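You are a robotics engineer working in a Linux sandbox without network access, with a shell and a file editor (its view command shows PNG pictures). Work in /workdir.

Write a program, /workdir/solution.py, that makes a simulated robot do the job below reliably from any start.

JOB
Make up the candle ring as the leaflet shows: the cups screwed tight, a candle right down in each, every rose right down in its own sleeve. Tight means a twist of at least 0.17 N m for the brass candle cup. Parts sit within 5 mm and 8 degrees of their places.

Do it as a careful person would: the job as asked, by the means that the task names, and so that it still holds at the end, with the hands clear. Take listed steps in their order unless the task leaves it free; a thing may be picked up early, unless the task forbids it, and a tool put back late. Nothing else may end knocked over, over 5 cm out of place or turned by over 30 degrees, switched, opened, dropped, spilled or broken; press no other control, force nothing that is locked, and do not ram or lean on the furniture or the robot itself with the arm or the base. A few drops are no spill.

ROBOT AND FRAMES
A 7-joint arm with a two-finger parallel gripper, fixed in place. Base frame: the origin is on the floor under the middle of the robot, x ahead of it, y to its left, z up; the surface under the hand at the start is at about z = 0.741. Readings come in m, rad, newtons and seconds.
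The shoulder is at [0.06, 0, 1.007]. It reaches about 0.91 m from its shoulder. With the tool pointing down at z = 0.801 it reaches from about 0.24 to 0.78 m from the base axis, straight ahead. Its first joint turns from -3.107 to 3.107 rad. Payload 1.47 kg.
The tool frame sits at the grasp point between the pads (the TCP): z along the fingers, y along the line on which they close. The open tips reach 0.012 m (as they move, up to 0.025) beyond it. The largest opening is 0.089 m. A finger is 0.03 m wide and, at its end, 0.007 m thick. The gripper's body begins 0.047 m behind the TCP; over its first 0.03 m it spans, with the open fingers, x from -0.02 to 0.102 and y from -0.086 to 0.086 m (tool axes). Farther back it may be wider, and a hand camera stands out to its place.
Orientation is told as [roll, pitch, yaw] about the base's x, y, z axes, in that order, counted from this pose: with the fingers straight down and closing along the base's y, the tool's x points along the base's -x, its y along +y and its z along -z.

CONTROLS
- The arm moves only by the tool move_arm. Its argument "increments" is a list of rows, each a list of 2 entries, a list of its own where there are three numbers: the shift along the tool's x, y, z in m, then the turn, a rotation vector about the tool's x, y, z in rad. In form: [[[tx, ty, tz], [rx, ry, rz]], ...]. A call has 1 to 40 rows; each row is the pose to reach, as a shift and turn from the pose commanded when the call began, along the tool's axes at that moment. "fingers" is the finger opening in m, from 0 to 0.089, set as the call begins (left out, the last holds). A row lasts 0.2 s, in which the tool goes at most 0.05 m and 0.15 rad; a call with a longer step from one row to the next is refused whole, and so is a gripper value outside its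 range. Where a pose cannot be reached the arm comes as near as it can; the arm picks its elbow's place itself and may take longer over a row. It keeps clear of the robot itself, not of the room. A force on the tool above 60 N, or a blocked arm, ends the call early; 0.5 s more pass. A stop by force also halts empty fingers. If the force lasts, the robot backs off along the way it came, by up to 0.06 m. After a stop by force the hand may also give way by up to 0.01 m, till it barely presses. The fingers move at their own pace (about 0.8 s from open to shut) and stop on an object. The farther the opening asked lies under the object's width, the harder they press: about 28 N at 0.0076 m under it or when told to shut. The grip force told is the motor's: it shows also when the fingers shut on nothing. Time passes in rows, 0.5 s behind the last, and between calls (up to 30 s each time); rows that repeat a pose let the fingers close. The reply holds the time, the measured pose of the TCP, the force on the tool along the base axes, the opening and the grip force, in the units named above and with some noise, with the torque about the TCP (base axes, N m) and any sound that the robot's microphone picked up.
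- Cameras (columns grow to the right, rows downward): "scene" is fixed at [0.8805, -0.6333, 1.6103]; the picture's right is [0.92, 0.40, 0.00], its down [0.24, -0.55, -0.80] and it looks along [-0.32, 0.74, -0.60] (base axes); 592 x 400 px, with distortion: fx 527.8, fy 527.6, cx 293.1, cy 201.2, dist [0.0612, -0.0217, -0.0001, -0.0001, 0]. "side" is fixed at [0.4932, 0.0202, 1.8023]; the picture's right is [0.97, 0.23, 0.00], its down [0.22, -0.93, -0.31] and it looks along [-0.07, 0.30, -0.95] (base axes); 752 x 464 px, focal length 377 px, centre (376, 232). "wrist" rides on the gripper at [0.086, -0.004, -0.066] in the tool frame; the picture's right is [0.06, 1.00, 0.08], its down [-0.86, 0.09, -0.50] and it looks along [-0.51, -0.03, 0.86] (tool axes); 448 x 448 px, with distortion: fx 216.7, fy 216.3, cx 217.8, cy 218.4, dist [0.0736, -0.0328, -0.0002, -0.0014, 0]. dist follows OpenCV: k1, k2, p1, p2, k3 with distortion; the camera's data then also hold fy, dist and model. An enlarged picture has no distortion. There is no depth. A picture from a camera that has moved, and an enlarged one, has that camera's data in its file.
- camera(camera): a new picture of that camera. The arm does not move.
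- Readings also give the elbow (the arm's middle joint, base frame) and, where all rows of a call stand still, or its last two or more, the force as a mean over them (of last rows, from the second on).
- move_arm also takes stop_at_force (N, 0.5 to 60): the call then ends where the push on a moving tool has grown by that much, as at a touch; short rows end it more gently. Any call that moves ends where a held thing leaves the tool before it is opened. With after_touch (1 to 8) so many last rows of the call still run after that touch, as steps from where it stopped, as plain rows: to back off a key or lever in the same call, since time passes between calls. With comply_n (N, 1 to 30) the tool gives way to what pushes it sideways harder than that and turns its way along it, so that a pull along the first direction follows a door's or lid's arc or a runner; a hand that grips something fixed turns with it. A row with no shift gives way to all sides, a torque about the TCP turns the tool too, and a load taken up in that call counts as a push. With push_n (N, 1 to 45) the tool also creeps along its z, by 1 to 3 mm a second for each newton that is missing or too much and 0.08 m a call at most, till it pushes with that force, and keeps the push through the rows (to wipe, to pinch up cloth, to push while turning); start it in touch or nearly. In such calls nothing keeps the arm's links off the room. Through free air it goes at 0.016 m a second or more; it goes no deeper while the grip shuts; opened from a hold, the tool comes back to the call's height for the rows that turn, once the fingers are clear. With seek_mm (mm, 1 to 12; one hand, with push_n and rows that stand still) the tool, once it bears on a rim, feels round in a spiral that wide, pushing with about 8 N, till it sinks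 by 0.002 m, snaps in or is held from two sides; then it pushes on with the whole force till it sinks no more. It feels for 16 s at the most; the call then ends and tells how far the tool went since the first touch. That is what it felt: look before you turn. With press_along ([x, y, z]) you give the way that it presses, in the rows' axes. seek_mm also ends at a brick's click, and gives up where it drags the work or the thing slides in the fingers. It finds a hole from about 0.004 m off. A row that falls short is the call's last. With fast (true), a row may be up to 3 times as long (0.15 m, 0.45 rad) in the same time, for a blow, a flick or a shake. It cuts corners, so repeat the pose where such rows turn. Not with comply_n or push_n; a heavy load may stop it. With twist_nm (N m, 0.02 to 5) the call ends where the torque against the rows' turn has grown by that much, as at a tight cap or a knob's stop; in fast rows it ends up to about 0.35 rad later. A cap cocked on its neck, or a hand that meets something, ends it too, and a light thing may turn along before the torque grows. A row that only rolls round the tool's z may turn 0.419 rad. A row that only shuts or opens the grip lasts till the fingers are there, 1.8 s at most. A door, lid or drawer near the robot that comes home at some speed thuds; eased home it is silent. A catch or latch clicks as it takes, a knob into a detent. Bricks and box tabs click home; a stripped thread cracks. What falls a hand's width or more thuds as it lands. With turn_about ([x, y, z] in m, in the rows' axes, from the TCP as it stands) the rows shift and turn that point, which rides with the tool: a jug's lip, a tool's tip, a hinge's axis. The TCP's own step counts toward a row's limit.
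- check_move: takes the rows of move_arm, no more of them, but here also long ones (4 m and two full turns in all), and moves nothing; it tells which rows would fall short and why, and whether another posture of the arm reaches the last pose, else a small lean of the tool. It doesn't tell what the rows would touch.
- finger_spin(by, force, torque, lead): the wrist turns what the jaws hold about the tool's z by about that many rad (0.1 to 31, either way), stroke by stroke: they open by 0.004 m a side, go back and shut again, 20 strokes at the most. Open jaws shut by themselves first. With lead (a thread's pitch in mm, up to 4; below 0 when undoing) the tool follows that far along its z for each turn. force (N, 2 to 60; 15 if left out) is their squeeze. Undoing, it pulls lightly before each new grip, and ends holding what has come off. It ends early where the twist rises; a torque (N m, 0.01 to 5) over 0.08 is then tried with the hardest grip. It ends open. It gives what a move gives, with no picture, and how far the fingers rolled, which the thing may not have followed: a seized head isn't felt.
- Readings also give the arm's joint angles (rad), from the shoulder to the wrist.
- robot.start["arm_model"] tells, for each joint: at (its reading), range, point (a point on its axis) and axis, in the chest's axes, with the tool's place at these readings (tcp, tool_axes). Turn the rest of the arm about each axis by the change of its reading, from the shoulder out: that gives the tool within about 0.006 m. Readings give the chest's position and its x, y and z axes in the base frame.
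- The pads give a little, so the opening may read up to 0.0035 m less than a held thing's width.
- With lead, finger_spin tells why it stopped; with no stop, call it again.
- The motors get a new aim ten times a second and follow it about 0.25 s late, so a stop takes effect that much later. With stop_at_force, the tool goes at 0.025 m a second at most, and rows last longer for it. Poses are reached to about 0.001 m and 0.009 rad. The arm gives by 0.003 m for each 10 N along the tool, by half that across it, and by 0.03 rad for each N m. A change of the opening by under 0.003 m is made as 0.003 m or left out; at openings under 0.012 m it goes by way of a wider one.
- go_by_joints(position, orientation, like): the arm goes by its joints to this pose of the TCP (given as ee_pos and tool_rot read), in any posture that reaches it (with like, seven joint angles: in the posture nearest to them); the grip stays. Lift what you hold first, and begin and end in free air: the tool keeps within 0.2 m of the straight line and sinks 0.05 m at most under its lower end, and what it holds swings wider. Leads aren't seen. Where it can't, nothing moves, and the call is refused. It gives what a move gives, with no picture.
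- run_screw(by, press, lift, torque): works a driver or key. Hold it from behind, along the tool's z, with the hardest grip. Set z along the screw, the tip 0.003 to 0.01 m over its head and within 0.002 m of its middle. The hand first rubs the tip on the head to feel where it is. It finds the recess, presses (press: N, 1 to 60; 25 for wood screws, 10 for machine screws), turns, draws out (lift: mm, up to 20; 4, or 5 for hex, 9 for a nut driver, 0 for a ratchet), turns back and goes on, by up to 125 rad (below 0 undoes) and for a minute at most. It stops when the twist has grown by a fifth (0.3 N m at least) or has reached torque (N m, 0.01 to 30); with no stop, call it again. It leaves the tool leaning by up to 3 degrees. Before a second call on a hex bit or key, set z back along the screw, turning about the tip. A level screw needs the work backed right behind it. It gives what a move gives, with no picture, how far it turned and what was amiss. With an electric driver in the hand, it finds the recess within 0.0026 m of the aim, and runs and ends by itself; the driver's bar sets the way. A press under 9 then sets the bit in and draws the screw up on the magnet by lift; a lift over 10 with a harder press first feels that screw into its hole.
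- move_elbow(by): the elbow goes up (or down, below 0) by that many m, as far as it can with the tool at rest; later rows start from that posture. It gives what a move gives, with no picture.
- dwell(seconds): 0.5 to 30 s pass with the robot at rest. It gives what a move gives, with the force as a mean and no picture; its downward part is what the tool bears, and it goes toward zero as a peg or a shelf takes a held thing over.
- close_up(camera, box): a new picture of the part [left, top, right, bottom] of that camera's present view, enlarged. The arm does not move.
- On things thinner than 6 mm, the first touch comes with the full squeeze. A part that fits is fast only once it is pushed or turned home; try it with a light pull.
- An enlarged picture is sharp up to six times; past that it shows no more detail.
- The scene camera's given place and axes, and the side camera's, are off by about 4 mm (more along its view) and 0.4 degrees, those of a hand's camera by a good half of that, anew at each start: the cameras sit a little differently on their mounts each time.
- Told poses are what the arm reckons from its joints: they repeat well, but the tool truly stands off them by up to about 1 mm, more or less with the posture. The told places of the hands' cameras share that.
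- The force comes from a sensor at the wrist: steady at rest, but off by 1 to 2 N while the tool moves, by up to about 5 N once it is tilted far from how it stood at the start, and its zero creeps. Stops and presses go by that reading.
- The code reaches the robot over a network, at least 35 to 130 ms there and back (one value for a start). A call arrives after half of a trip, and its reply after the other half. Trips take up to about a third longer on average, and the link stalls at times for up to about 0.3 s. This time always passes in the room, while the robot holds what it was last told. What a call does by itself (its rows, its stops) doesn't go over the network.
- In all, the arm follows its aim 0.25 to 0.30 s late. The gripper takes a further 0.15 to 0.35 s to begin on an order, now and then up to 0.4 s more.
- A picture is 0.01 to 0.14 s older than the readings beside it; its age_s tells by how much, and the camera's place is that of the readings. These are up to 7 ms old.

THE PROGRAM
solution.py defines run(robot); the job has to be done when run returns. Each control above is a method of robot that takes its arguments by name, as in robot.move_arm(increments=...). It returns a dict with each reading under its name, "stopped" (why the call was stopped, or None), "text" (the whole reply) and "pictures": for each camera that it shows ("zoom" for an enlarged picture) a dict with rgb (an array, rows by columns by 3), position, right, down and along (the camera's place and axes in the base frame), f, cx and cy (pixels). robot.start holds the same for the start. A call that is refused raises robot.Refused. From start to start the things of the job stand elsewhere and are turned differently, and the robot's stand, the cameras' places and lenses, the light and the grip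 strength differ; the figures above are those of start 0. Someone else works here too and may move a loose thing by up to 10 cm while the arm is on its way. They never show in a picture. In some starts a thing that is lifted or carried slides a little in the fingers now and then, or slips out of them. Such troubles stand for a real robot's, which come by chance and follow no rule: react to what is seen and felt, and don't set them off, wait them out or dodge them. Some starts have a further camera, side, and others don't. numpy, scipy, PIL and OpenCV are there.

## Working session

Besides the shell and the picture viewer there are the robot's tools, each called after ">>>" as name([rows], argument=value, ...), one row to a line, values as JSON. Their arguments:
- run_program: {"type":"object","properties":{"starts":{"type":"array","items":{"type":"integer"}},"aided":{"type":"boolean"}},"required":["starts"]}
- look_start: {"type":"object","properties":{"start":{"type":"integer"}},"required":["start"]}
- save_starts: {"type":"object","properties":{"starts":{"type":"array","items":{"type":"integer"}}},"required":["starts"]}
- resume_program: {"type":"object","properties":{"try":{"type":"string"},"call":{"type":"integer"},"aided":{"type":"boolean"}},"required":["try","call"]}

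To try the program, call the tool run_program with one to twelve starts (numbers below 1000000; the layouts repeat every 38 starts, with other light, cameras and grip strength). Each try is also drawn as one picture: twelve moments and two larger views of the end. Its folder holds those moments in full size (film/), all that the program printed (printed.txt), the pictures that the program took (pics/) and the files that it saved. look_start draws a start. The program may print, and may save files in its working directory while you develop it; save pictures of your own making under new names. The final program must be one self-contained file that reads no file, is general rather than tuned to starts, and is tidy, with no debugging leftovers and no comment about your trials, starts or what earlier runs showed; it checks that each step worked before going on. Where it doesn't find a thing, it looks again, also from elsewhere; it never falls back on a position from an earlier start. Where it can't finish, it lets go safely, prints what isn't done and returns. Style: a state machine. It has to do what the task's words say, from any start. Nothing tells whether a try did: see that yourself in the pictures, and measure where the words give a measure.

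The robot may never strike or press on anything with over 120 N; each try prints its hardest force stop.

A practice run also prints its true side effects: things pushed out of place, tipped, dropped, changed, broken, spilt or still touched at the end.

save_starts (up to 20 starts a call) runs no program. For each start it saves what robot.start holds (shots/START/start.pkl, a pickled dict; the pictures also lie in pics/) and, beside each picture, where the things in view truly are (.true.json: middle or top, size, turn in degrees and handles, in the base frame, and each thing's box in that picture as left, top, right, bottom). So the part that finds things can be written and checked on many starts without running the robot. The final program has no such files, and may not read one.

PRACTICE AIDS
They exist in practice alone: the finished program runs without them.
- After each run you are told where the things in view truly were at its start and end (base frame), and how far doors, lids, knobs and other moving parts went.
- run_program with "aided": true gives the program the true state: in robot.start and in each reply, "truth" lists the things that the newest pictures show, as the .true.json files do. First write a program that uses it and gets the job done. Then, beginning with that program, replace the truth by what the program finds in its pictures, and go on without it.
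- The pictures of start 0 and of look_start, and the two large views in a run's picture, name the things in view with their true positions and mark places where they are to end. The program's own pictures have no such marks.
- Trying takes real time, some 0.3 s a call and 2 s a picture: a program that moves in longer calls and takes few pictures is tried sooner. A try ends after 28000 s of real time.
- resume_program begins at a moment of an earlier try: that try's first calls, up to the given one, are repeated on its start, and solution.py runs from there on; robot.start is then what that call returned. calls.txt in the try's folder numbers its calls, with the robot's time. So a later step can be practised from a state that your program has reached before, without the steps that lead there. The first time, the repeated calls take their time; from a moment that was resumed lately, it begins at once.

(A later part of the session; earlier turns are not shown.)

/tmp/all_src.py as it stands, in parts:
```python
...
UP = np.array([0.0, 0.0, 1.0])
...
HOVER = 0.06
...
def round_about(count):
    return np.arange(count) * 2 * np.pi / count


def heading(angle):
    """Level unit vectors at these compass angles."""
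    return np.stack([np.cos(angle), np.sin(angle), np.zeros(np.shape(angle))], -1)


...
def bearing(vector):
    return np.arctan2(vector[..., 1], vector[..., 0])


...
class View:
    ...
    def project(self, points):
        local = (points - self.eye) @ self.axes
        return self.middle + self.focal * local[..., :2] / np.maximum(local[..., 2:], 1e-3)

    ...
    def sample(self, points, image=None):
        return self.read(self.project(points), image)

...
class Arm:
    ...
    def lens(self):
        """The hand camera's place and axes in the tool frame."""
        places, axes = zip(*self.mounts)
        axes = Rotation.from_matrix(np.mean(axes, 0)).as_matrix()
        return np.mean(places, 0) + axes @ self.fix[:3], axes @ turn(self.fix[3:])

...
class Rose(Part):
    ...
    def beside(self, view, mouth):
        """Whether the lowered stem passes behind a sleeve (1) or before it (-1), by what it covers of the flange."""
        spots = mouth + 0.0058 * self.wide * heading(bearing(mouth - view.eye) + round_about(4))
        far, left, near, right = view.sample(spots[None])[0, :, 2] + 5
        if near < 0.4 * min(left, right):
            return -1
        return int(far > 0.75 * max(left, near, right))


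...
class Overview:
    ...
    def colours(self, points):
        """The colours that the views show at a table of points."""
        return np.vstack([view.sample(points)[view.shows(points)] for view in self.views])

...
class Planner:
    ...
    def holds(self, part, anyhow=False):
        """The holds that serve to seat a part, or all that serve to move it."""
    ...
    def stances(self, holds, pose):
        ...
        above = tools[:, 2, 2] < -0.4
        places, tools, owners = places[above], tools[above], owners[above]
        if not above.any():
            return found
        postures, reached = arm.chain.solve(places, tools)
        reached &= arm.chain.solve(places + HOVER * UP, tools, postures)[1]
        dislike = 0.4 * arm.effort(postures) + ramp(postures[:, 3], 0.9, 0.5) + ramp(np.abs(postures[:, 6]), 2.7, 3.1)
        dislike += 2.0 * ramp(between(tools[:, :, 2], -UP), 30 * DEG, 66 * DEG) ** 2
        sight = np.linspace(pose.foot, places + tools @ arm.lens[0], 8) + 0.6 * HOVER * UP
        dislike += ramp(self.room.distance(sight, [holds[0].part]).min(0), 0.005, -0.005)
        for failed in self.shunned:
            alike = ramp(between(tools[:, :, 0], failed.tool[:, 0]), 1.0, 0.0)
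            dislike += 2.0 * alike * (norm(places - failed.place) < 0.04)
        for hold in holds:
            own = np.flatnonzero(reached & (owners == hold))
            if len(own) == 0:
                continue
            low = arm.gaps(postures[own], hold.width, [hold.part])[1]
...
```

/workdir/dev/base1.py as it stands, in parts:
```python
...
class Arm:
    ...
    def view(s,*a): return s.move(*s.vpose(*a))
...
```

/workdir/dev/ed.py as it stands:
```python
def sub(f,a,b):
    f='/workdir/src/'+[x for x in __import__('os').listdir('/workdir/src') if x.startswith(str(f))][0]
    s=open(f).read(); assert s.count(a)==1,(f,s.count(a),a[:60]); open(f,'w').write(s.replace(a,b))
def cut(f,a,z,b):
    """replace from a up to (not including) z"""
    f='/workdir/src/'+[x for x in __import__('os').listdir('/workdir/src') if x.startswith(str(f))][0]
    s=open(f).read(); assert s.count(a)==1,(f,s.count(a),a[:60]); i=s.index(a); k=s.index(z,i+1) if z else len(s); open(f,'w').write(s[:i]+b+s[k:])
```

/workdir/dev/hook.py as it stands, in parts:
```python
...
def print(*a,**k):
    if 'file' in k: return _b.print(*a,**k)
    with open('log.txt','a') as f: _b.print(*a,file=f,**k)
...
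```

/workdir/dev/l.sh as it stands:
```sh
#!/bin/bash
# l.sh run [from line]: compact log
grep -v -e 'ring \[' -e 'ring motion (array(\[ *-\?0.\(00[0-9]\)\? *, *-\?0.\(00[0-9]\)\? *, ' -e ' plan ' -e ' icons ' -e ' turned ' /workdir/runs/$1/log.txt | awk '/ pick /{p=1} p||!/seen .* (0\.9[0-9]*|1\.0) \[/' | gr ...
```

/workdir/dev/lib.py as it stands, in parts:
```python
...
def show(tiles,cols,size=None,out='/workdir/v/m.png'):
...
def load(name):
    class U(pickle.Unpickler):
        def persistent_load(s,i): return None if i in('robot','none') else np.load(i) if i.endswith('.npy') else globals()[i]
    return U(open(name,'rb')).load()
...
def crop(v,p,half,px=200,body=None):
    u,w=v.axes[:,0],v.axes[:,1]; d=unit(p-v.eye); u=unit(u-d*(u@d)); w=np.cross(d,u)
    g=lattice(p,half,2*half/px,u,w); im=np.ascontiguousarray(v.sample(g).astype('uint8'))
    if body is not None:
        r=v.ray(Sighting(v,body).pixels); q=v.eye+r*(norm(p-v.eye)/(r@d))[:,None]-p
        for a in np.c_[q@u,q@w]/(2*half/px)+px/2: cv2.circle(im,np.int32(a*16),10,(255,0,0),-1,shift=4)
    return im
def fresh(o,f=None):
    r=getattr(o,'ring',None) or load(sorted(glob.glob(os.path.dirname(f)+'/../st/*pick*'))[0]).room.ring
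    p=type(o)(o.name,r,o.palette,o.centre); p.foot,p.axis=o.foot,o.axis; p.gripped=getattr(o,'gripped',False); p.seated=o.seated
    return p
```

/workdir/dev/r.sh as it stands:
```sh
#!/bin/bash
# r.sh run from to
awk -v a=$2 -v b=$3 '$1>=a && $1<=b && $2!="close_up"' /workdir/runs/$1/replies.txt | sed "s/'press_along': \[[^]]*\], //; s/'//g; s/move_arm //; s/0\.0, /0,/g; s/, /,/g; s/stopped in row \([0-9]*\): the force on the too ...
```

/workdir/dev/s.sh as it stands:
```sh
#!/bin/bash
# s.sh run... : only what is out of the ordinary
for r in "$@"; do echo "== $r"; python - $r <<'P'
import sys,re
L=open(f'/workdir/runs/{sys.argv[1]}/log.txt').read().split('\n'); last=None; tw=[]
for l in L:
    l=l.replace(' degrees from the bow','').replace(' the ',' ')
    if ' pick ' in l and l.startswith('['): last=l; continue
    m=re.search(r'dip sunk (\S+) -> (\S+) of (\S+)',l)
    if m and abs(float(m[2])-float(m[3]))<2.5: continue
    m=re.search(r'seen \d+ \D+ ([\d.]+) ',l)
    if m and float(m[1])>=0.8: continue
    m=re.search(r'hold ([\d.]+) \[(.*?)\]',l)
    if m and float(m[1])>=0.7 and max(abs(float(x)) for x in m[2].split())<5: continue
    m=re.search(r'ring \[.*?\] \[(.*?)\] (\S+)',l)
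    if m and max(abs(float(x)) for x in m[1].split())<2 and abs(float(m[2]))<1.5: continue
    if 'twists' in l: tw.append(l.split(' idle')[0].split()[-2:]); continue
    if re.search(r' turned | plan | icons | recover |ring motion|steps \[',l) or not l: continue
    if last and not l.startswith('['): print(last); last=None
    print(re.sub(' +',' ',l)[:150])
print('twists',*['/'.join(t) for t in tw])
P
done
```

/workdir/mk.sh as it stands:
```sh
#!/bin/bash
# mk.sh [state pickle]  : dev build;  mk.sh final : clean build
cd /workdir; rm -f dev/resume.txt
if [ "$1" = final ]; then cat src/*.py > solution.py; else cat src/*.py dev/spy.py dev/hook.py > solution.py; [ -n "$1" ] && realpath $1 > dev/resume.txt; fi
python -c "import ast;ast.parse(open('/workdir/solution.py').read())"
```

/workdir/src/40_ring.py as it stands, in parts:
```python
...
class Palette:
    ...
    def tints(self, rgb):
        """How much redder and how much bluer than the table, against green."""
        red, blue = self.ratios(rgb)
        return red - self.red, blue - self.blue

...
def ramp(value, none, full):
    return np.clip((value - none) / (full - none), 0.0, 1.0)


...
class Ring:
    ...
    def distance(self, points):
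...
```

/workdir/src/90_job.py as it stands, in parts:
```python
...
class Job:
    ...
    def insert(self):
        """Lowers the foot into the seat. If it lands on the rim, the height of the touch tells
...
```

>>> run_program(starts=[9,13,14,15,16,17,18,19], aided=true)

```text
start 9: the program ran to its end; ended at 1022 s after 667 calls; force stops 0; side effects: none; picture: runs/029_start9/film.png
truly, at the start (base frame, m): vine candle ring middle [0.527, 0.04, 0.776], turned 93.0 degrees; cream taper candle middle [0.712, -0.152, 0.808], turned 155.0 degrees; cream taper candle middle [0.696, -0.225, 0.808], turned 117.0 degrees; cream taper candle middle [0.68, -0.298, 0.808], turned -80.0 degrees; pink rose pick middle [0.362, 0.274, 0.773], turned -5.0 degrees; yellow rose pick middle [0.632, 0.437, 0.773], turned 158.0 degrees; purple rose pick middle [0.35, 0.486, 0.773], turned -179.0 degrees; purple rose pick middle [0.354, 0.39, 0.773], turned 161.0 degrees; yellow rose pick middle [0.421, 0.26, 0.779], turned 168.0 degrees; pink rose pick middle [0.593, 0.259, 0.773], turned 40.0 degrees; brass candle cup middle [0.469, -0.162, 0.759], turned 61.0 degrees; brass candle cup middle [0.451, -0.236, 0.759], turned 47.0 degrees; brass candle cup middle [0.6, -0.499, 0.759], turned -18.0 degrees; rose pick block middle [0.472, 0.333, 0.755], turned -95.0 degrees
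truly, at the end (base frame, m): vine candle ring middle [0.526, 0.038, 0.776], turned 93.0 degrees; cream taper candle middle [0.572, 0.131, 0.867], turned -176.0 degrees; cream taper candle middle [0.42, 0.032, 0.867], turned 147.0 degrees; cream taper candle middle [0.582, -0.05, 0.867], turned -64.0 degrees; pink rose pick middle [0.447, -0.034, 0.82], turned -81.0 degrees; yellow rose pick middle [0.512, -0.065, 0.82], turned -22.0 degrees; purple rose pick middle [0.624, 0.007, 0.82], turned 121.0 degrees; purple rose pick middle [0.621, 0.079, 0.82], turned -125.0 degrees; yellow rose pick middle [0.501, 0.14, 0.82], turned 93.0 degrees; pink rose pick middle [0.442, 0.101, 0.82], turned 115.0 degrees; brass candle cup middle [0.572, 0.131, 0.813], turned -168.0 degrees; brass candle cup middle [0.42, 0.032, 0.813], turned -169.0 degrees; brass candle cup middle [0.582, -0.05, 0.813], turned 7.0 degrees

start 13: the program ran to its end; ended at 1165 s after 767 calls; force stops 0; side effects: none; picture: runs/029_start13/film.png
truly, at the start (base frame, m): vine candle ring middle [0.349, 0.291, 0.688], turned -59.0 degrees; cream taper candle middle [0.52, 0.183, 0.717], turned 99.0 degrees; cream taper candle middle [0.569, 0.135, 0.717], turned 46.0 degrees; cream taper candle middle [0.617, 0.087, 0.717], turned -111.0 degrees; pink rose pick middle [-0.044, 0.458, 0.685], turned 63.0 degrees; yellow rose pick middle [0.144, 0.541, 0.685], turned -145.0 degrees; purple rose pick middle [0.034, 0.533, 0.685], turned -161.0 degrees; purple rose pick middle [0.285, 0.485, 0.685], turned 75.0 degrees; yellow rose pick middle [0.12, 0.315, 0.685], turned -38.0 degrees; pink rose pick middle [0.239, 0.54, 0.685], turned 129.0 degrees; brass candle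 cup middle [0.297, 0.127, 0.673], turned -114.0 degrees; brass candle cup middle [0.398, 0.06, 0.673], turned -65.0 degrees; brass candle cup middle [0.551, -0.02, 0.673], turned -61.0 degrees; boxwood topiary middle [0.625, 0.272, 0.72], turned 117.0 degrees; candle ring leaflet middle [0.448, 0.583, 0.773], turned -39.0 degrees; candle block middle [0.569, 0.135, 0.669], turned -45.0 degrees
truly, at the end (base frame, m): vine candle ring middle [0.348, 0.29, 0.688], turned -59.0 degrees; cream taper candle middle [0.35, 0.196, 0.772], turned 114.0 degrees; cream taper candle middle [0.431, 0.34, 0.772], turned 76.0 degrees; cream taper candle middle [0.266, 0.338, 0.772], turned -66.0 degrees; pink rose pick middle [0.381, 0.381, 0.728], turned 17.0 degrees; yellow rose pick middle [0.315, 0.38, 0.728], turned -160.0 degrees; purple rose pick middle [0.255, 0.273, 0.728], turned 139.0 degrees; purple rose pick middle [0.289, 0.218, 0.728], turned 45.0 degrees; yellow rose pick middle [0.412, 0.218, 0.728], turned 7.0 degrees; pink rose pick middle [0.443, 0.276, 0.728], turned 144.0 degrees; brass candle cup middle [0.431, 0.339, 0.722], turned -104.0 degrees; brass candle cup middle [0.265, 0.337, 0.722], turned -23.0 degrees; brass candle cup middle [0.35, 0.195, 0.722], turned -34.0 degrees; rose pick block middle [0.138, 0.453, 0.668], turned -45.0 degrees

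start 14: the program ran to its end; ended at 1706 s after 1047 calls; force stops 0; side effects: none; picture: runs/029_start14/film.png
truly, at the start (base frame, m): 
truly, at the end (base frame, m): vine candle ring middle [0.296, 0.419, 0.79], turned -104.0 degrees; cream taper candle middle [0.393, 0.395, 0.887], turned 36.0 degrees; cream taper candle middle [0.27, 0.513, 0.887], turned 177.0 degrees; cream taper candle middle [0.229, 0.348, 0.887], turned -106.0 degrees; pink rose pick middle [0.356, 0.339, 0.836], turned -179.0 degrees; purple rose pick middle [0.337, 0.509, 0.836], turned 60.0 degrees; yellow rose pick middle [0.2, 0.409, 0.836], turned 31.0 degrees; yellow rose pick middle [0.215, 0.473, 0.836], turned 37.0 degrees; purple rose pick middle [0.291, 0.32, 0.836], turned 60.0 degrees; pink rose pick middle [0.386, 0.461, 0.836], turned -165.0 degrees; brass candle cup middle [0.393, 0.395, 0.829], turned -71.0 degrees; brass candle cup middle [0.27, 0.513, 0.829], turned 19.0 degrees; brass candle cup middle [0.229, 0.347, 0.829], turned 139.0 degrees; candle ring leaflet middle [0.426, 0.716, 0.89], turned -27.0 degrees; candle block middle [0.571, 0.289, 0.767], turned -37.0 degrees

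start 15: the program ran to its end; ended at 1162 s after 724 calls; force stops 0; side effects: none; picture: runs/029_start15/film.png
truly, at the start (base frame, m): vine candle ring middle [0.511, -0.093, 0.794], turned -163.0 degrees; cream taper candle middle [0.585, -0.293, 0.828], turned 88.0 degrees; cream taper candle middle [0.638, -0.339, 0.828], turned 133.0 degrees; cream taper candle middle [0.69, -0.386, 0.828], turned -94.0 degrees; pink rose pick middle [0.333, -0.122, 0.774], turned 161.0 degrees; purple rose pick middle [0.287, 0.361, 0.774], turned -119.0 degrees; yellow rose pick middle [0.287, 0.23, 0.774], turned 139.0 degrees; yellow rose pick middle [0.327, -0.226, 0.774], turned 87.0 degrees; purple rose pick middle [0.604, 0.14, 0.774], turned 103.0 degrees; pink rose pick middle [0.499, 0.333, 0.774], turned -134.0 degrees; brass candle cup middle [0.413, -0.322, 0.775], turned 66.0 degrees; brass candle cup middle [0.514, -0.365, 0.775], turned -97.0 degrees; brass candle cup middle [0.451, -0.523, 0.775], turned -5.0 degrees; rose pick block middle [0.405, 0.167, 0.77], turned -109.0 degrees
truly, at the end (base frame, m): vine candle ring middle [0.514, -0.093, 0.794], turned -163.0 degrees; cream taper candle middle [0.42, -0.072, 0.893], turned 103.0 degrees; cream taper candle middle [0.543, -0.188, 0.893], turned 147.0 degrees; cream taper candle middle [0.582, -0.023, 0.893], turned 71.0 degrees; pink rose pick middle [0.597, -0.148, 0.841], turned 60.0 degrees; purple rose pick middle [0.426, -0.137, 0.841], turned -12.0 degrees; yellow rose pick middle [0.52, 0.003, 0.841], turned -30.0 degrees; yellow rose pick middle [0.456, -0.016, 0.841], turned -46.0 degrees; purple rose pick middle [0.611, -0.084, 0.841], turned 22.0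 degrees; pink rose pick middle [0.474, -0.184, 0.841], turned -60.0 degrees; brass candle cup middle [0.419, -0.072, 0.834], turned -9.0 degrees; brass candle cup middle [0.543, -0.188, 0.834], turned 174.0 degrees; brass candle cup middle [0.582, -0.023, 0.834], turned -67.0 degrees; rose pick block middle [0.405, 0.167, 0.77], turned -109.0 degrees

start 16: the program ran to its end; ended at 1082 s after 665 calls; force stops 0; side effects: none; picture: runs/029_start16/film.png
truly, at the start (base frame, m): vine candle ring middle [0.456, 0.096, 0.849], turned -84.0 degrees; cream taper candle middle [0.543, -0.121, 0.884], turned -170.0 degrees; cream taper candle middle [0.586, -0.189, 0.884], turned -90.0 degrees; cream taper candle middle [0.629, -0.257, 0.884], turned -156.0 degrees; pink rose pick middle [0.576, 0.372, 0.845], turned 106.0 degrees; yellow rose pick middle [0.578, 0.441, 0.845], turned -78.0 degrees; purple rose pick middle [0.176, 0.444, 0.845], turned 28.0 degrees; purple rose pick middle [0.411, 0.449, 0.845], turned -81.0 degrees; yellow rose pick middle [0.575, 0.559, 0.845], turned -155.0 degrees; pink rose pick middle [0.182, 0.526, 0.845], turned 103.0 degrees; brass candle cup middle [0.437, -0.138, 0.83], turned -161.0 degrees; brass candle cup middle [0.47, -0.203, 0.83], turned 23.0 degrees; brass candle cup middle [0.51, -0.265, 0.83], turned -94.0 degrees; rose pick block middle [0.337, 0.407, 0.825], turned -72.0 degrees
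truly, at the end (base frame, m): vine candle ring middle [0.456, 0.096, 0.849], turned -84.0 degrees; cream taper candle middle [0.413, -0.006, 0.95], turned -155.0 degrees; cream taper candle middle [0.569, 0.109, 0.95], turned -60.0 degrees; cream taper candle middle [0.391, 0.187, 0.95], turned -96.0 degrees; pink rose pick middle [0.551, 0.033, 0.897], turned 136.0 degrees; yellow rose pick middle [0.489, -0.012, 0.897], turned 27.0 degrees; purple rose pick middle [0.355, 0.046, 0.897], turned -1.0 degrees; purple rose pick middle [0.349, 0.123, 0.897], turned -36.0 degrees; yellow rose pick middle [0.465, 0.207, 0.897], turned -49.0 degrees; pink rose pick middle [0.535, 0.177, 0.897], turned 58.0 degrees; brass candle cup middle [0.412, -0.007, 0.89], turned -128.0 degrees; brass candle cup middle [0.569, 0.108, 0.89], turned 86.0 degrees; brass candle cup middle [0.391, 0.187, 0.89], turned -17.0 degrees; candle ring leaflet middle [0.808, 0.221, 0.951], turned -71.0 degrees; rose pick block middle [0.337, 0.407, 0.825], turned -72.0 degrees

start 17: the program ran to its end; ended at 1063 s after 675 calls; force stops 0; side effects: none; picture: runs/029_start17/film.png
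truly, at the start (base frame, m): vine candle ring middle [0.411, 0.341, 0.645], turned 17.0 degrees; cream taper candle middle [0.589, 0.149, 0.675], turned -169.0 degrees; cream taper candle middle [0.621, 0.085, 0.675], turned 133.0 degrees; cream taper candle middle [0.653, 0.021, 0.675], turned -122.0 degrees; pink rose pick middle [0.319, 0.551, 0.642], turned 115.0 degrees; yellow rose pick middle [0.074, 0.452, 0.642], turned -126.0 degrees; purple rose pick middle [0.352, 0.634, 0.642], turned -72.0 degrees; purple rose pick middle [0.13, 0.606, 0.638], turned -157.0 degrees; yellow rose pick middle [0.267, 0.653, 0.642], turned -98.0 degrees; pink rose pick middle [0.149, 0.359, 0.642], turned 148.0 degrees; brass candle cup middle [0.393, 0.056, 0.629], turned 101.0 degrees; brass candle cup middle [0.474, 0.013, 0.629], turned -47.0 degrees; brass candle cup middle [0.576, -0.089, 0.629], turned 77.0 degrees; candle block middle [0.621, 0.085, 0.625], turned -64.0 degrees; candle ring leaflet middle [0.658, 0.493, 0.728], turned -59.0 degrees; rose pick block middle [0.19, 0.503, 0.624], turned -52.0 degrees
truly, at the end (base frame, m): vine candle ring middle [0.411, 0.341, 0.645], turned 17.0 degrees; cream taper candle middle [0.508, 0.319, 0.732], turned -160.0 degrees; cream taper candle middle [0.382, 0.439, 0.732], turned 179.0 degrees; cream taper candle middle [0.342, 0.269, 0.732], turned -76.0 degrees; pink rose pick middle [0.327, 0.398, 0.687], turned 178.0 degrees; yellow rose pick middle [0.5, 0.387, 0.687], turned -51.0 degrees; purple rose pick middle [0.47, 0.261, 0.687], turned -147.0 degrees; purple rose pick middle [0.404, 0.242, 0.687], turned 104.0 degrees; yellow rose pick middle [0.311, 0.33, 0.687], turned -173.0 degrees; pink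 rose pick middle [0.45, 0.434, 0.687], turned 91.0 degrees; brass candle cup middle [0.341, 0.269, 0.68], turned -74.0 degrees; brass candle cup middle [0.381, 0.438, 0.68], turned 153.0 degrees; brass candle cup middle [0.508, 0.319, 0.68], turned -83.0 degrees; candle ring leaflet middle [0.658, 0.493, 0.728], turned -59.0 degrees; rose pick block middle [0.19, 0.503, 0.624], turned -52.0 degrees

start 18: the program ran to its end; ended at 1347 s after 864 calls; force stops 0; side effects: none; picture: runs/029_start18/film.png
truly, at the start (base frame, m): vine candle ring middle [0.452, -0.141, 0.766], turned -76.0 degrees; cream taper candle middle [0.568, -0.353, 0.799], turned -110.0 degrees; cream taper candle middle [0.59, -0.423, 0.799], turned 1.0 degrees; cream taper candle middle [0.611, -0.492, 0.799], turned 84.0 degrees; pink rose pick middle [0.44, 0.342, 0.748], turned -146.0 degrees; yellow rose pick middle [0.485, 0.06, 0.748], turned 10.0 degrees; purple rose pick middle [0.291, 0.147, 0.748], turned -90.0 degrees; purple rose pick middle [0.61, 0.23, 0.748], turned -8.0 degrees; yellow rose pick middle [0.344, 0.33, 0.748], turned -153.0 degrees; pink rose pick middle [0.555, 0.119, 0.748], turned 23.0 degrees; brass candle cup middle [0.295, -0.315, 0.748], turned -103.0 degrees; brass candle cup middle [0.392, -0.43, 0.748], turned -83.0 degrees; brass candle cup middle [0.272, -0.408, 0.748], turned -100.0 degrees; rose pick block middle [0.404, 0.154, 0.743], turned 78.0 degrees
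truly, at the end (base frame, m): vine candle ring middle [0.451, -0.141, 0.766], turned -76.0 degrees; cream taper candle middle [0.425, -0.239, 0.861], turned -108.0 degrees; cream taper candle middle [0.552, -0.116, 0.861], turned 31.0 degrees; cream taper candle middle [0.382, -0.067, 0.861], turned -111.0 degrees; pink rose pick middle [0.511, -0.059, 0.811], turned -45.0 degrees; yellow rose pick middle [0.445, -0.038, 0.811], turned 15.0 degrees; purple rose pick middle [0.352, -0.13, 0.811], turned -16.0 degrees; purple rose pick middle [0.369, -0.198, 0.811], turned -75.0 degrees; yellow rose pick middle [0.495, -0.234, 0.811], turned 180.0 degrees; pink rose pick middle [0.544, -0.185, 0.811], turned -45.0 degrees; brass candle cup middle [0.425, -0.238, 0.804], turned 27.0 degrees; brass candle cup middle [0.382, -0.068, 0.804], turned 77.0 degrees; brass candle cup middle [0.551, -0.116, 0.804], turned 47.0 degrees; candle ring leaflet middle [0.749, -0.127, 0.863], turned -94.0 degrees; candle block middle [0.59, -0.423, 0.744], turned -73.0 degrees; boxwood topiary middle [0.775, -0.458, 0.793], turned -55.0 degrees

start 19: the program ran to its end; ended at 1339 s after 820 calls; force stops 0; side effects: none; picture: runs/029_start19/film.png
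truly, at the start (base frame, m): vine candle ring middle [0.451, 0.215, 0.684], turned -58.0 degrees; cream taper candle middle [0.688, 0.079, 0.713], turned -21.0 degrees; cream taper candle middle [0.749, 0.032, 0.713], turned 172.0 degrees; cream taper candle middle [0.81, -0.015, 0.713], turned 35.0 degrees; pink rose pick middle [0.156, 0.582, 0.681], turned -149.0 degrees; yellow rose pick middle [0.256, 0.6, 0.681], turned -74.0 degrees; purple rose pick middle [0.271, 0.342, 0.681], turned 145.0 degrees; purple rose pick middle [0.543, 0.512, 0.681], turned 158.0 degrees; yellow rose pick middle [0.557, 0.39, 0.681], turned 11.0 degrees; pink rose pick middle [0.191, 0.413, 0.681], turned -79.0 degrees; brass candle cup middle [0.485, 0.008, 0.668], turned 49.0 degrees; brass candle cup middle [0.694, -0.045, 0.668], turned 132.0 degrees; brass candle cup middle [0.612, -0.095, 0.668], turned -91.0 degrees; rose pick block middle [0.306, 0.483, 0.664], turned -50.0 degrees; candle ring leaflet middle [0.782, 0.333, 0.769], turned -65.0 degrees
truly, at the end (base frame, m): vine candle ring middle [0.451, 0.215, 0.684], turned -58.0 degrees; cream taper candle middle [0.457, 0.107, 0.769], turned -3.0 degrees; cream taper candle middle [0.545, 0.274, 0.769], turned -161.0 degrees; cream taper candle middle [0.356, 0.266, 0.769], turned -144.0 degrees; pink rose pick middle [0.486, 0.319, 0.725], turned 1.0 degrees; yellow rose pick middle [0.412, 0.316, 0.725], turned -165.0 degrees; purple rose pick middle [0.386, 0.129, 0.725], turned 115.0 degrees; purple rose pick middle [0.347, 0.193, 0.725], turned -131.0 degrees; yellow rose pick middle [0.525, 0.135, 0.725], turned -153.0 degrees; pink rose pick middle [0.56, 0.2, 0.725], turned -154.0 degrees; brass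 candle cup middle [0.544, 0.274, 0.718], turned -163.0 degrees; brass candle cup middle [0.456, 0.108, 0.718], turned -102.0 degrees; brass candle cup middle [0.357, 0.267, 0.718], turned 66.0 degrees
```

```bash
cd /workdir && dev/s.sh $(ls runs | grep ^029) | grep -v -e "^ steps" -e "survey.*None" -e "finish" -e "review .*None"
```

```text
== 029_start13
 seen 115 yellow rose 0.7 [0.1439 0.5404 0.7037] [0. 0. 1.]
[729 pick 1056s] candle at 300 slant 0 cost 0.45
 NOT SHOWN 767 pink rose
 NOT SHOWN 767 purple rose
The candle ring is made up.
twists 36/34 34/31 32/30
== 029_start14
[157 pick 216s] cup at 60 slant 0 cost 0.81
 dip sunk -1.7 -> -1.7 of 6.8 off [-0.3 -0.4]
 dip sunk -0.2 -> -0.2 of 6.8 off [-0. 0.2]
 seek [ 1.1 -0.1 -7.1] sight [-0.49 -0.32 -0.81] sunk 6.8
[262 pick 386s] cup at 180 slant 0 cost 0.54
 ring [100 140 220 180] [-1.2 -2.2 -0.1] 1.03 res 0.5
[448 lay_down 726s] pink rose at 220
[456 survey 737s] pink rose at 220
[572 lay_down 899s] purple rose at 260
[577 survey 907s] purple rose at 260
[623 pick 977s] purple rose at 260 slant 45 cost 2.29
insert: purple rose passed beside its sleeve
 dip sunk 2.9 -> 2.9 of 24.7 off [0.4 0.3]
insert: purple rose passed beside its sleeve
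[674 lay_down 1041s] purple rose at 260
[682 survey 1054s] purple rose at 260
[768 lay_down 1172s] yellow rose at 20
[776 survey 1183s] yellow rose at 20
[856 lay_down 1306s] yellow rose at 340
[865 survey 1317s] yellow rose at 340
[974 pick 1461s] candle at 180 slant 10 cost 0.91
 dip sunk 2.0 -> 2.0 of 23.1 off [0.7 0.4]
 dip sunk 0.2 -> 0.2 of 23.1 off [0.6 0.9]
 seek [ -0.8 -2.3 -22.3] sight [ 0.16 -0.53 -0.83] sunk 22.5
[1007 pick 1510s] candle at 300 slant 0 cost 0.30
 dip sunk 0.1 -> 0.1 of 23.1 off [0.2 1.6]
 NOT SHOWN 1047 purple rose
 NOT SHOWN 1047 purple rose
The candle ring is made up.
twists 46/42 38/38 32/32
== 029_start15
[164 pick 233s] cup at 60 slant 0 cost 1.00
 ring [100 340 60] [-1.1 -2.4 -0.2] -1.31 res 0.5
[489 lay_down 746s] purple rose at 260
[494 survey 753s] purple rose at 260
[686 pick 1020s] candle at 300 slant -10 cost 0.80
The candle ring is made up.
twists 51/53 38/33 50/43
== 029_start16
 seen 149 purple rose 0.79 [0.4118 0.4487 0.8668] [ 0.01 -0.01 1. ]
[566 pick 883s] candle at 60 slant 0 cost 0.58
 hold 0.32 [0. 0. 0.] [-0. 0. -1.] 0.0207
 hold 0.65 [0. 0. 0.] [-0. 0. -1.] 0.0207
[628 pick 964s] candle at 300 slant 0 cost 0.55
The candle ring is made up.
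twists 47/45 35/34 29/29
== 029_start17
 seen 107 candle 0.78 [0.5894 0.149 0.6862] [-0. 0. 1.]
[575 pick 905s] candle at 60 slant 0 cost 0.24
 dip sunk 0.8 -> 0.8 of 20.7 off [0.7 0.3]
[636 pick 993s] candle at 300 slant 0 cost 0.52
 hold 0.57 [0. 0. 0.] [ 0. -0.01 -1. ] 0.018
 NOT SHOWN 675 yellow rose
 NOT SHOWN 675 yellow rose
The candle ring is made up.
twists 35/32 40/34 35/33
== 029_start18
[490 pick 729s] yellow rose at 100 slant 35 cost 2.18
insert: yellow rose passed beside its sleeve
 dip sunk 4.0 -> 4.0 of 24.0 off [ 0.2 -0. ]
 dip sunk 1.0 -> 1.0 of 24.0 off [-0.1 -0.5]
 seek [ -0.1 1.9 -24.8] sight [-0.03 0.87 -0.5 ] sunk 25.8
[548 lay_down 815s] yellow rose at 260
[553 survey 824s] yellow rose at 260
[680 lay_down 1015s] purple rose at 340
[688 survey 1025s] purple rose at 340
[821 pick 1203s] candle at 300 slant -10 cost 1.00
The candle ring is made up.
twists 30/33 35/35 35/33
== 029_start19
 seen 140 yellow rose 0.7 [0.2566 0.5998 0.6998] [0. 0. 1.]
[465 pick 745s] yellow rose at 100 slant 30 cost 0.35
insert: yellow rose passed beside its sleeve
 dip sunk 4.0 -> 4.0 of 21.4 off [-0.1 -0.1]
[515 pick 807s] yellow rose at 260 slant 30 cost 1.01
pick: fingers did not shut on yellow rose
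[524 survey 815s] yellow rose at 260
[583 lay_down 920s] yellow rose at 260
[592 survey 934s] yellow rose at 260
[643 pick 1020s] yellow rose at 260 slant 50 cost 2.57
 ring [ 20 300] [ 0. 2. -0.] -0.17 res 0.2
[785 pick 1192s] candle at 300 slant -10 cost 1.12
The candle ring is made up.
twists 34/32 38/36 39/35
== 029_start9
 seen 116 yellow rose 0.7 [0.4205 0.2602 0.7983] [0. 0. 1.]
[465 pick 678s] yellow rose at 100 slant 30 cost 0.51
 ring [100 60 100 60] [-2.2 1. -0.1] 0.06 res 0.7
[634 pick 881s] candle at 300 slant 0 cost 0.85
The candle ring is made up.
twists 38/35 48/46 40/42
```

```bash
cd /workdir && cat > /tmp/v8.py <<'E'
import sys; sys.path.insert(0,'/workdir/dev')
from lib import *
T=[];R=[]
for f in sorted(glob.glob('runs/%s*/w/*beside*.pkl'%sys.argv[1])):
    o,(v,m),k=load(f); o=fresh(o)
    spots = m + 0.0058 * o.wide * heading(bearing(m - v.eye) + round_about(4))
    far, left, near, right = v.sample(spots[None])[0, :, 2] + 5
    a,b=near/min(left,right),far/max(left,near,right)
    if a<0.55 or b>0.55:
        print(f[5:24],round(float(a),2),round(float(b),2),far,left,near,right)
        v=copy.copy(v); v.rgb=v.rgb.copy()
        for p in v.project(spots): cv2.circle(v.rgb,np.int32(p),2,(255,0,0),-1)
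        T.append(crop(v,m,0.022,280))
show(T,5)
E
python /tmp/v8.py 029
```

```text
029_start13/w/0579_ 0.64 0.7 49.3125 44.4375 28.3125 70.21484
029_start14/w/0647_ 0.89 0.92 9.428711 7.7617188 6.9208984 10.286133
029_start14/w/0672_ 1.17 1.07 105.16797 93.75 98.725586 84.50781
029_start17/w/0475_ 0.42 0.42 32.73828 77.802734 26.0 61.73242
029_start17/w/0566_ 0.82 0.55 63.125 103.67578 84.78125 114.0625
029_start18/w/0513_ 2.39 0.9 40.929688 39.648438 45.714844 19.164062
029_start19/w/0486_ 0.99 0.77 38.010742 49.46875 23.58789 23.822266
029_start19/w/0728_ 0.53 0.17 25.638672 150.59375 78.421875 146.64453
```

View /workdir/v/m.png

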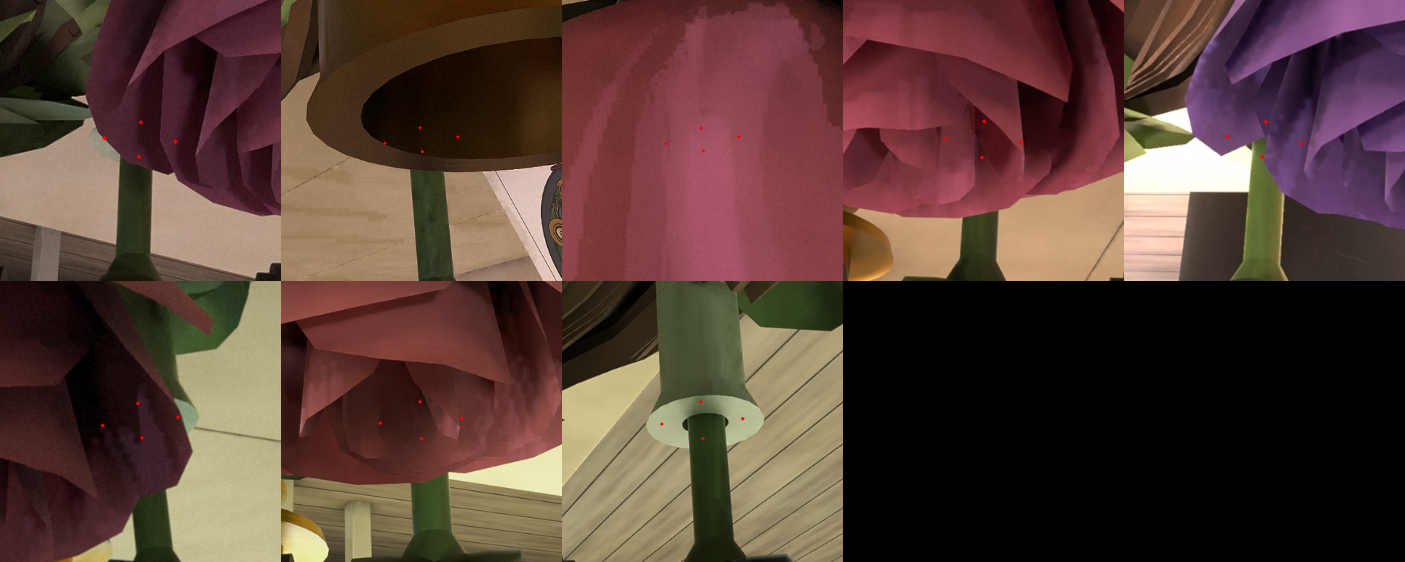

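```bash
cd /workdir && python - <<'E'
import sys; sys.path.insert(0,'dev')
from ed import *
cut('50','''        far, left, near, right = view.sample''','''        if near < 0.4''','''        colours = view.sample(spots[None])[0]
        if self.palette.tints(colours)[0].max() > -0.04:
            return 0
        far, left, near, right = colours[:, 2] + 5
''')
sub('50','''        """Whether the lowered stem passes behind a sleeve (1) or before it (-1), by what it covers of the flange."""''','''        """Whether the lowered stem passes behind a sleeve (1) or before it (-1), where the green flange shows that."""''')
sub('80','''        sight = np.linspace(pose.foot, places + tools @ arm.lens[0], 8) + 0.6 * HOVER * UP
        dislike += ramp(self.room.distance(sight, [holds[0].part]).min(0), 0.005, -0.005)''','''        sight = np.linspace(pose.foot, places + tools @ arm.lens[0], 8)[1:] + 0.6 * HOVER * UP
        dislike += 1.2 * ramp(self.room.distance(sight, [holds[0].part]).min(0), 0.016, -0.005)''')
E
python - <<'E'
import sys; sys.path.insert(0,'/workdir/dev')
from lib import *
R=[]
for f in sorted(glob.glob('runs/02[679]*/w/*beside*.pkl')):
    o,(v,m),k=load(f); o=fresh(o)
    spots = m + 0.0058 * o.wide * heading(bearing(m - v.eye) + round_about(4))
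    R.append(o.palette.tints(v.sample(spots[None])[0])[0].max())
    if o.beside(v,m): print(f)
print(np.sort(R).round(2))
E
dev/l.sh 029_start14 | grep -A12 "cup at 60" | head -8; dev/r.sh 029_start14 166 185 210 | grep -v go_by; grep -A9 "candle at 180" runs/029_start14/log.txt;  dev/r.sh 029_start14 990 1006 210 | grep -v go_by
```

```text
[-0.2  -0.19 -0.18 -0.18 -0.18 -0.18 -0.18 -0.17 -0.17 -0.17 -0.17 -0.17 -0.17 -0.17 -0.17 -0.17 -0.16 -0.16 -0.16 -0.16 -0.16 -0.16 -0.16 -0.16 -0.16 -0.16 -0.16 -0.16
 -0.16 -0.16 -0.16 -0.16 -0.16 -0.16 -0.15 -0.15 -0.15 -0.15 -0.15 -0.15 -0.15 -0.15 -0.15 -0.15 -0.15 -0.14 -0.14 -0.14 -0.14 -0.14 -0.14 -0.14 -0.14 -0.14 -0.14 -0.14
 -0.14 -0.14 -0.14 -0.14 -0.14 -0.13 -0.13 -0.13 -0.13 -0.13 -0.13 -0.13 -0.13 -0.13 -0.13 -0.12 -0.12 -0.12 -0.12 -0.12 -0.12 -0.12 -0.12 -0.12 -0.12 -0.12 -0.11 -0.11
 -0.11 -0.11 -0.11 -0.11 -0.1  -0.1  -0.09  0.16  0.2   0.26  0.35  0.5   0.53  0.65  0.66  0.76  0.79  0.96]
[157 pick 216s] cup at 60 slant 0 cost 0.81
 hold 0.9 [2.1 0. 3.5] [-0.03 0. -1. ] 0.0256
 hold 0.87 [2.4 0.3 2.8] [-0.03 0. -1. ] 0.0256
 dip sunk -1.7 -> -1.7 of 6.8 off [-0.3 -0.4]
 dip sunk -0.2 -> -0.2 of 6.8 off [-0. 0.2]
 seek [ 1.1 -0.1 -7.1] sight [-0.49 -0.32 -0.81] sunk 6.8
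 dip sunk 7.0 -> 7.0 of 6.8 off [1.2 0.1]
 twists 46 42 idle 0.01
166 {rows: (1,[[0.0003,0.0003,0.0],[0,0,0.0]])} 247.3 [0.5993,0.0487,0.7997] [0.0,0.0,2.618] [-0.2,-0.3,-0.1] [0.03,-0.03,0.0] 0.046 0.0
167 {rows: (1,[[0.0002,0.0003,0.0],[0,0,0.0]])} 248.2 [0.5996,0.0476,0.7996] [0.0,0.0,2.618] [-0.3,-0.3,0.0] [0.03,-0.03,0.01] 0.046 0.0
168 {rows: (1,[[-0.0003,-0.0002,0.0],[0,0,0.0]])} 249.0 [0.5996,0.0477,0.7996] [0.0,0.0,2.618] [-0.4,-0.3,0.1] [0.03,-0.05,0.0] 0.046 0.0
169 {rows: (1,[[-0.0003,-0.0002,0.0],[0,0,0.0]])} 249.9 [0.5985,0.0485,0.7999] [0.0,0.0,2.618] [-0.2,-0.3,0.0] [0.03,-0.03,0.01] 0.046 0.1
170 {fingers: 0,rows: (1,[[0,0,0],[0,0,0]])} 251.3 [0.5985,0.0484,0.7999] [0.0,0.0,2.618] [-0.3,-0.4,0.0] [0.02,-0.03,0.01] 0.026 28.2
171 {stop_at_force: 12,rows: (13,[[0,0,-0.06],[0,0,0.0]])} 254.5 [0.5981,0.048,0.8596] [0.0,0.0,2.618] [-0.2,-0.5,-0.7] [0.06,-0.04,0.0] 0.026 28.1
175 {stop_at_force: 6,rows: (2,[[0.0009,0.0003,0.0064],[-0.0062,0.0016,0.0]])} 258.6 [0.23,0.3476,0.9115] [0.007,-0.005,-2.618] [-0.1,-0.3,-0.7] [0.05,-0.01,0.01] 0.026 27.9
178 {rows: (4,[[0.0001,-0.0452,0.0105],[0,0,0.0]])} 261.1 [0.2297,0.3482,0.911] [0.007,-0.005,-2.618] [-0.2,-0.4,-0.6] [0.06,-0.02,0.01] 0.026 27.5
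180 {stop_at_force: 6,rows: (7,[[-0.0014,0.0002,0.0302],[0.0019,0.0021,0.0]])} 263.6 [0.2289,0.3468,0.881] [0.007,-0.005,-2.62] [-0.1,-0.3,-0.5] [0.05,-0.03,0.01] 0.0256 28.0
182 {rows: (1,[[-0.0001,0.0001,-0.012],[0,0,0.0]])} 264.7 [0.2284,0.3466,0.8936] [0.005,-0.004,-2.62] [-0.1,-0.4,-0.8] [0.05,-0.02,0.01] 0.0256 27.7
184 {stop_at_force: 6,rows: (4,[[-0.0005,-0.0005,0.0189],[0.007,-0.0258,-0.0002]])} 266.3 [0.2279,0.346,0.8737] [0.0,-0.025,-2.618] [-0.2,-0.6,-0.4] [0.08,-0.03,0.0] 0.0256 28.5
185 {rows: (1,[[-0.0001,-0.0004,0.0],[0,0,0.0]])} 267.2 [0.2279,0.347,0.8738] [-0.002,-0.025,-2.618] [-0.4,-0.4,-0.6] [0.04,-0.05,0.0] 0.0256 28.3
[974 pick 1461s] the candle at 180 degrees from the bow slant 10 cost 0.91
   ring [180 180] [0.4 0.  1. ] 0.04 res 0.7
   dip sunk 2.0 -> 2.0 of 23.1 off [0.7 0.4]
   dip sunk 0.2 -> 0.2 of 23.1 off [0.6 0.9]
   seek [ -0.8  -2.3 -22.3] sight [ 0.16 -0.53 -0.83] sunk 22.5
   dip sunk 22.6 -> 22.6 of 23.1 off [-0.  -1.2]
[1007 pick 1510s] the candle at 300 degrees from the bow slant 0 cost 0.30
   ring [300 300] [-0.1  0.4 -0.8] 0.01 res 1.0
   dip sunk 0.1 -> 0.1 of 23.1 off [0.2 1.6]
   dip sunk 22.5 -> 22.5 of 23.1 off [ 0.  -0.4]
990 {rows: (4,[[0.0017,-0.0452,0.0102],[0,0,0.0]])} 1615.9 [0.3924,0.3963,0.9863] [0.004,-0.173,-1.313] [-0.1,0.1,-0.6] [-0.04,0.0,0.0] 0.018 28.3
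992 {stop_at_force: 6,rows: (6,[[0.0042,0.001,0.0286],[0.0005,-0.003,-0.0001]])} 1618.0 [0.3939,0.3957,0.9574] [0.004,-0.173,-1.313] [-0.1,0.2,-0.9] [-0.07,-0.03,0.0] 0.018 27.9
994 {stop_at_force: 6,rows: (3,[[0.0033,0.0006,0.0095],[0.0001,-0.0026,-0.0]])} 1619.4 [0.3936,0.3974,0.9472] [0.005,-0.182,-1.313] [-0.1,0.2,-0.8] [-0.06,-0.03,0.0] 0.018 27.6
995 {stop_at_force: 3,rows: (9,[[0.0024,-0.0001,0.0132],[0,0,0.0]])} 1621.6 [0.3946,0.3981,0.9395] [0.005,-0.182,-1.315] [0.0,0.2,-0.1] [-0.06,0.0,0.0] 0.018 28.0 TOUCH
996 {push_n: 4,rows: (6,[[0,0,0],[0,0,0]])} 1623.4 [0.3944,0.3981,0.9394] [0.007,-0.181,-1.314] [-0.4,-0.6,3.0] [-0.11,-0.01,0.0] 0.018 27.5
997 {rows: (1,[[-0.0011,0,-0.0061],[0,0,0.0]])} 1624.2 [0.3939,0.3977,0.9434] [0.005,-0.181,-1.314] [0.0,0.1,-1.2] [-0.05,-0.01,0.0] 0.018 27.3
998 {stop_at_force: 6,rows: (1,[[-0.0019,0.0001,-0.0019],[0.0014,0.0037,-0.0002]])} 1625.1 [0.3947,0.3959,0.9457] [0.003,-0.173,-1.314] [0.0,0.2,-1.0] [-0.06,-0.01,-0.01] 0.018 28.5
999 {stop_at_force: 3,rows: (10,[[0.0024,-0,0.0136],[0,0,0.0]])} 1627.2 [0.395,0.3965,0.9395] [0.003,-0.173,-1.312] [-0.1,-0.2,-0.2] [0.0,-0.04,0.01] 0.018 28.1 TOUCH
1000 {push_n: 4,rows: (6,[[0,0,0],[0,0,0]])} 1629.1 [0.3951,0.3964,0.9394] [0.005,-0.169,-1.313] [-1.1,-0.5,4.3] [0.03,0.03,0.01] 0.018 27.7
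1001 {push_n: 4,seek_mm: 5,rows: (6,[[0,0,0],[0,0,0]])} 1634.1 [0.3936,0.395,0.9171] [0.01,-0.181,-1.31] [-0.4,0.0,0.0] [-0.05,0.0,0.01] 0.018 27.6 the tool went since the first touch: [-0.0013,-0.0013,-0.0224]
1002 {rows: (1,[[-0.0027,0.0001,-0.0145],[0,0,0.0]])} 1635.1 [0.3941,0.3953,0.9318] [0.009,-0.181,-1.31] [-1.1,0.2,-1.3] [-0.07,0.11,-0.01] 0.018 28.0
1003 {stop_at_force: 3,rows: (16,[[0.0042,-0.0002,0.023],[0,0,0.0]])} 1638.2 [0.3937,0.3952,0.917] [0.01,-0.181,-1.31] [0.0,0.0,0.0] [-0.03,0.01,0.0] 0.018 28.1 TOUCH
1004 {push_n: 4,rows: (6,[[0,0,0],[0,0,0]])} 1640.1 [0.3937,0.3954,0.917] [0.01,-0.183,-1.31] [-1.0,-1.2,3.4] [-0.08,0.03,0.0] 0.018 27.8
1005 {fingers: 0.0384,rows: (1,[[0,0,0],[0,0,0]])} 1641.7 [0.3937,0.3953,0.9169] [0.01,-0.183,-1.31] [0.0,0.0,-0.4] [-0.04,-0.01,0.0] 0.0388 0.1
1006 {rows: (7,[[-0.0109,0.0006,-0.059],[0,0,0.0]])} 1643.8 [0.3939,0.3957,0.9751] [0.012,-0.181,-1.31] [0.1,0.2,-1.2] [-0.07,-0.01,0.01] 0.0388 0.0
```

```bash
cd /workdir && cat dev/drop.py; ls runs/029_start16/st | tail -5; ./mk.sh runs/029_start16/st/0566_pick.pkl; cat dev/drop.py >> solution.py; echo "DROPS=[('candle','table',25),('candle','middle',30)]" >> solution.py
```

```text
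_choose=Job.choose
def _drop(self):
    if not hasattr(self,'drops'):
        self.drops=list(DROPS)
    if not self.drops: return _choose(self)
    name,where,tilt=self.drops.pop(0); arm=self.arm; ring=self.ring
    self.step=[s for s in self.steps if s.name==name][0]; self.parking=None
    plans=[self.planner.stances(self.planner.holds(p),p) for p in self.room.parts if p.name==name]
    if any(plans):
        self.stances=min(filter(None,plans),key=lambda s:s[0].cost)
        self.pick()
        if where=='table': p=next(self.planner.parkings(self.held)).centre; p=at_height(p,ring.table+0.02)
        elif where=='middle': p=ring.centre+0.01*UP
        else: p=ring.seat(where*DEG)+0.02*UP
        for k in range(8):
            ax=np.cos(tilt*DEG)*UP+np.sin(tilt*DEG)*heading(k*0.8)
            pose=self.held.posed(p+ax*self.held.CENTRE*ring.tall+(0.01*k)*UP,ax); S=self.planner.stances([arm.load],pose)
            if S: break
        arm.line(self.hover(S).place)
        print('drop',name,where,self.held.foot); arm.load=None; arm.fingers(0.06); arm.line(arm.place+0.1*UP); self.stance=None
    return self.choose if self.drops else self.survey
_drop.__name__='choose'; Job.choose=_drop
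0539_pick.pkl
0566_pick.pkl
0599_pick.pkl
0628_pick.pkl
0657_review.pkl
```

>>> resume_program(try="029_start16", call=566, aided=true)

```text
start 16: the program ran to its end; ended at 1884 s after 642 calls; force stops 0; side effects: ring candle on the floor; picture: runs/030_start16/film.png
truly, at the start (base frame, m): vine candle ring middle [0.456, 0.096, 0.849], turned -84.0 degrees; cream taper candle middle [0.543, -0.121, 0.884], turned -170.0 degrees; cream taper candle middle [0.586, -0.189, 0.884], turned -90.0 degrees; cream taper candle middle [0.629, -0.257, 0.884], turned -156.0 degrees; pink rose pick middle [0.576, 0.372, 0.845], turned 106.0 degrees; yellow rose pick middle [0.578, 0.441, 0.845], turned -78.0 degrees; purple rose pick middle [0.176, 0.444, 0.845], turned 28.0 degrees; purple rose pick middle [0.411, 0.449, 0.845], turned -81.0 degrees; yellow rose pick middle [0.575, 0.559, 0.845], turned -155.0 degrees; pink rose pick middle [0.182, 0.526, 0.845], turned 103.0 degrees; brass candle cup middle [0.437, -0.138, 0.83], turned -161.0 degrees; brass candle cup middle [0.47, -0.203, 0.83], turned 23.0 degrees; brass candle cup middle [0.51, -0.265, 0.83], turned -94.0 degrees; rose pick block middle [0.337, 0.407, 0.825], turned -72.0 degrees
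truly, at the end (base frame, m): vine candle ring middle [0.456, 0.096, 0.849], turned -84.0 degrees; cream taper candle middle [0.66, -0.786, 0.019], turned 21.0 degrees; cream taper candle middle [0.569, 0.109, 0.95], turned -60.0 degrees; cream taper candle middle [0.39, 0.187, 0.95], turned -25.0 degrees; pink rose pick middle [0.551, 0.033, 0.897], turned 136.0 degrees; yellow rose pick middle [0.489, -0.012, 0.897], turned 27.0 degrees; purple rose pick middle [0.355, 0.046, 0.897], turned -1.0 degrees; purple rose pick middle [0.349, 0.123, 0.897], turned -36.0 degrees; yellow rose pick middle [0.464, 0.21, 0.897], turned -48.0 degrees; pink rose pick middle [0.535, 0.177, 0.897], turned 59.0 degrees; brass candle cup middle [0.412, -0.007, 0.89], turned -128.0 degrees; brass candle cup middle [0.569, 0.108, 0.89], turned 87.0 degrees; brass candle cup middle [0.391, 0.187, 0.89], turned -17.0 degrees
```

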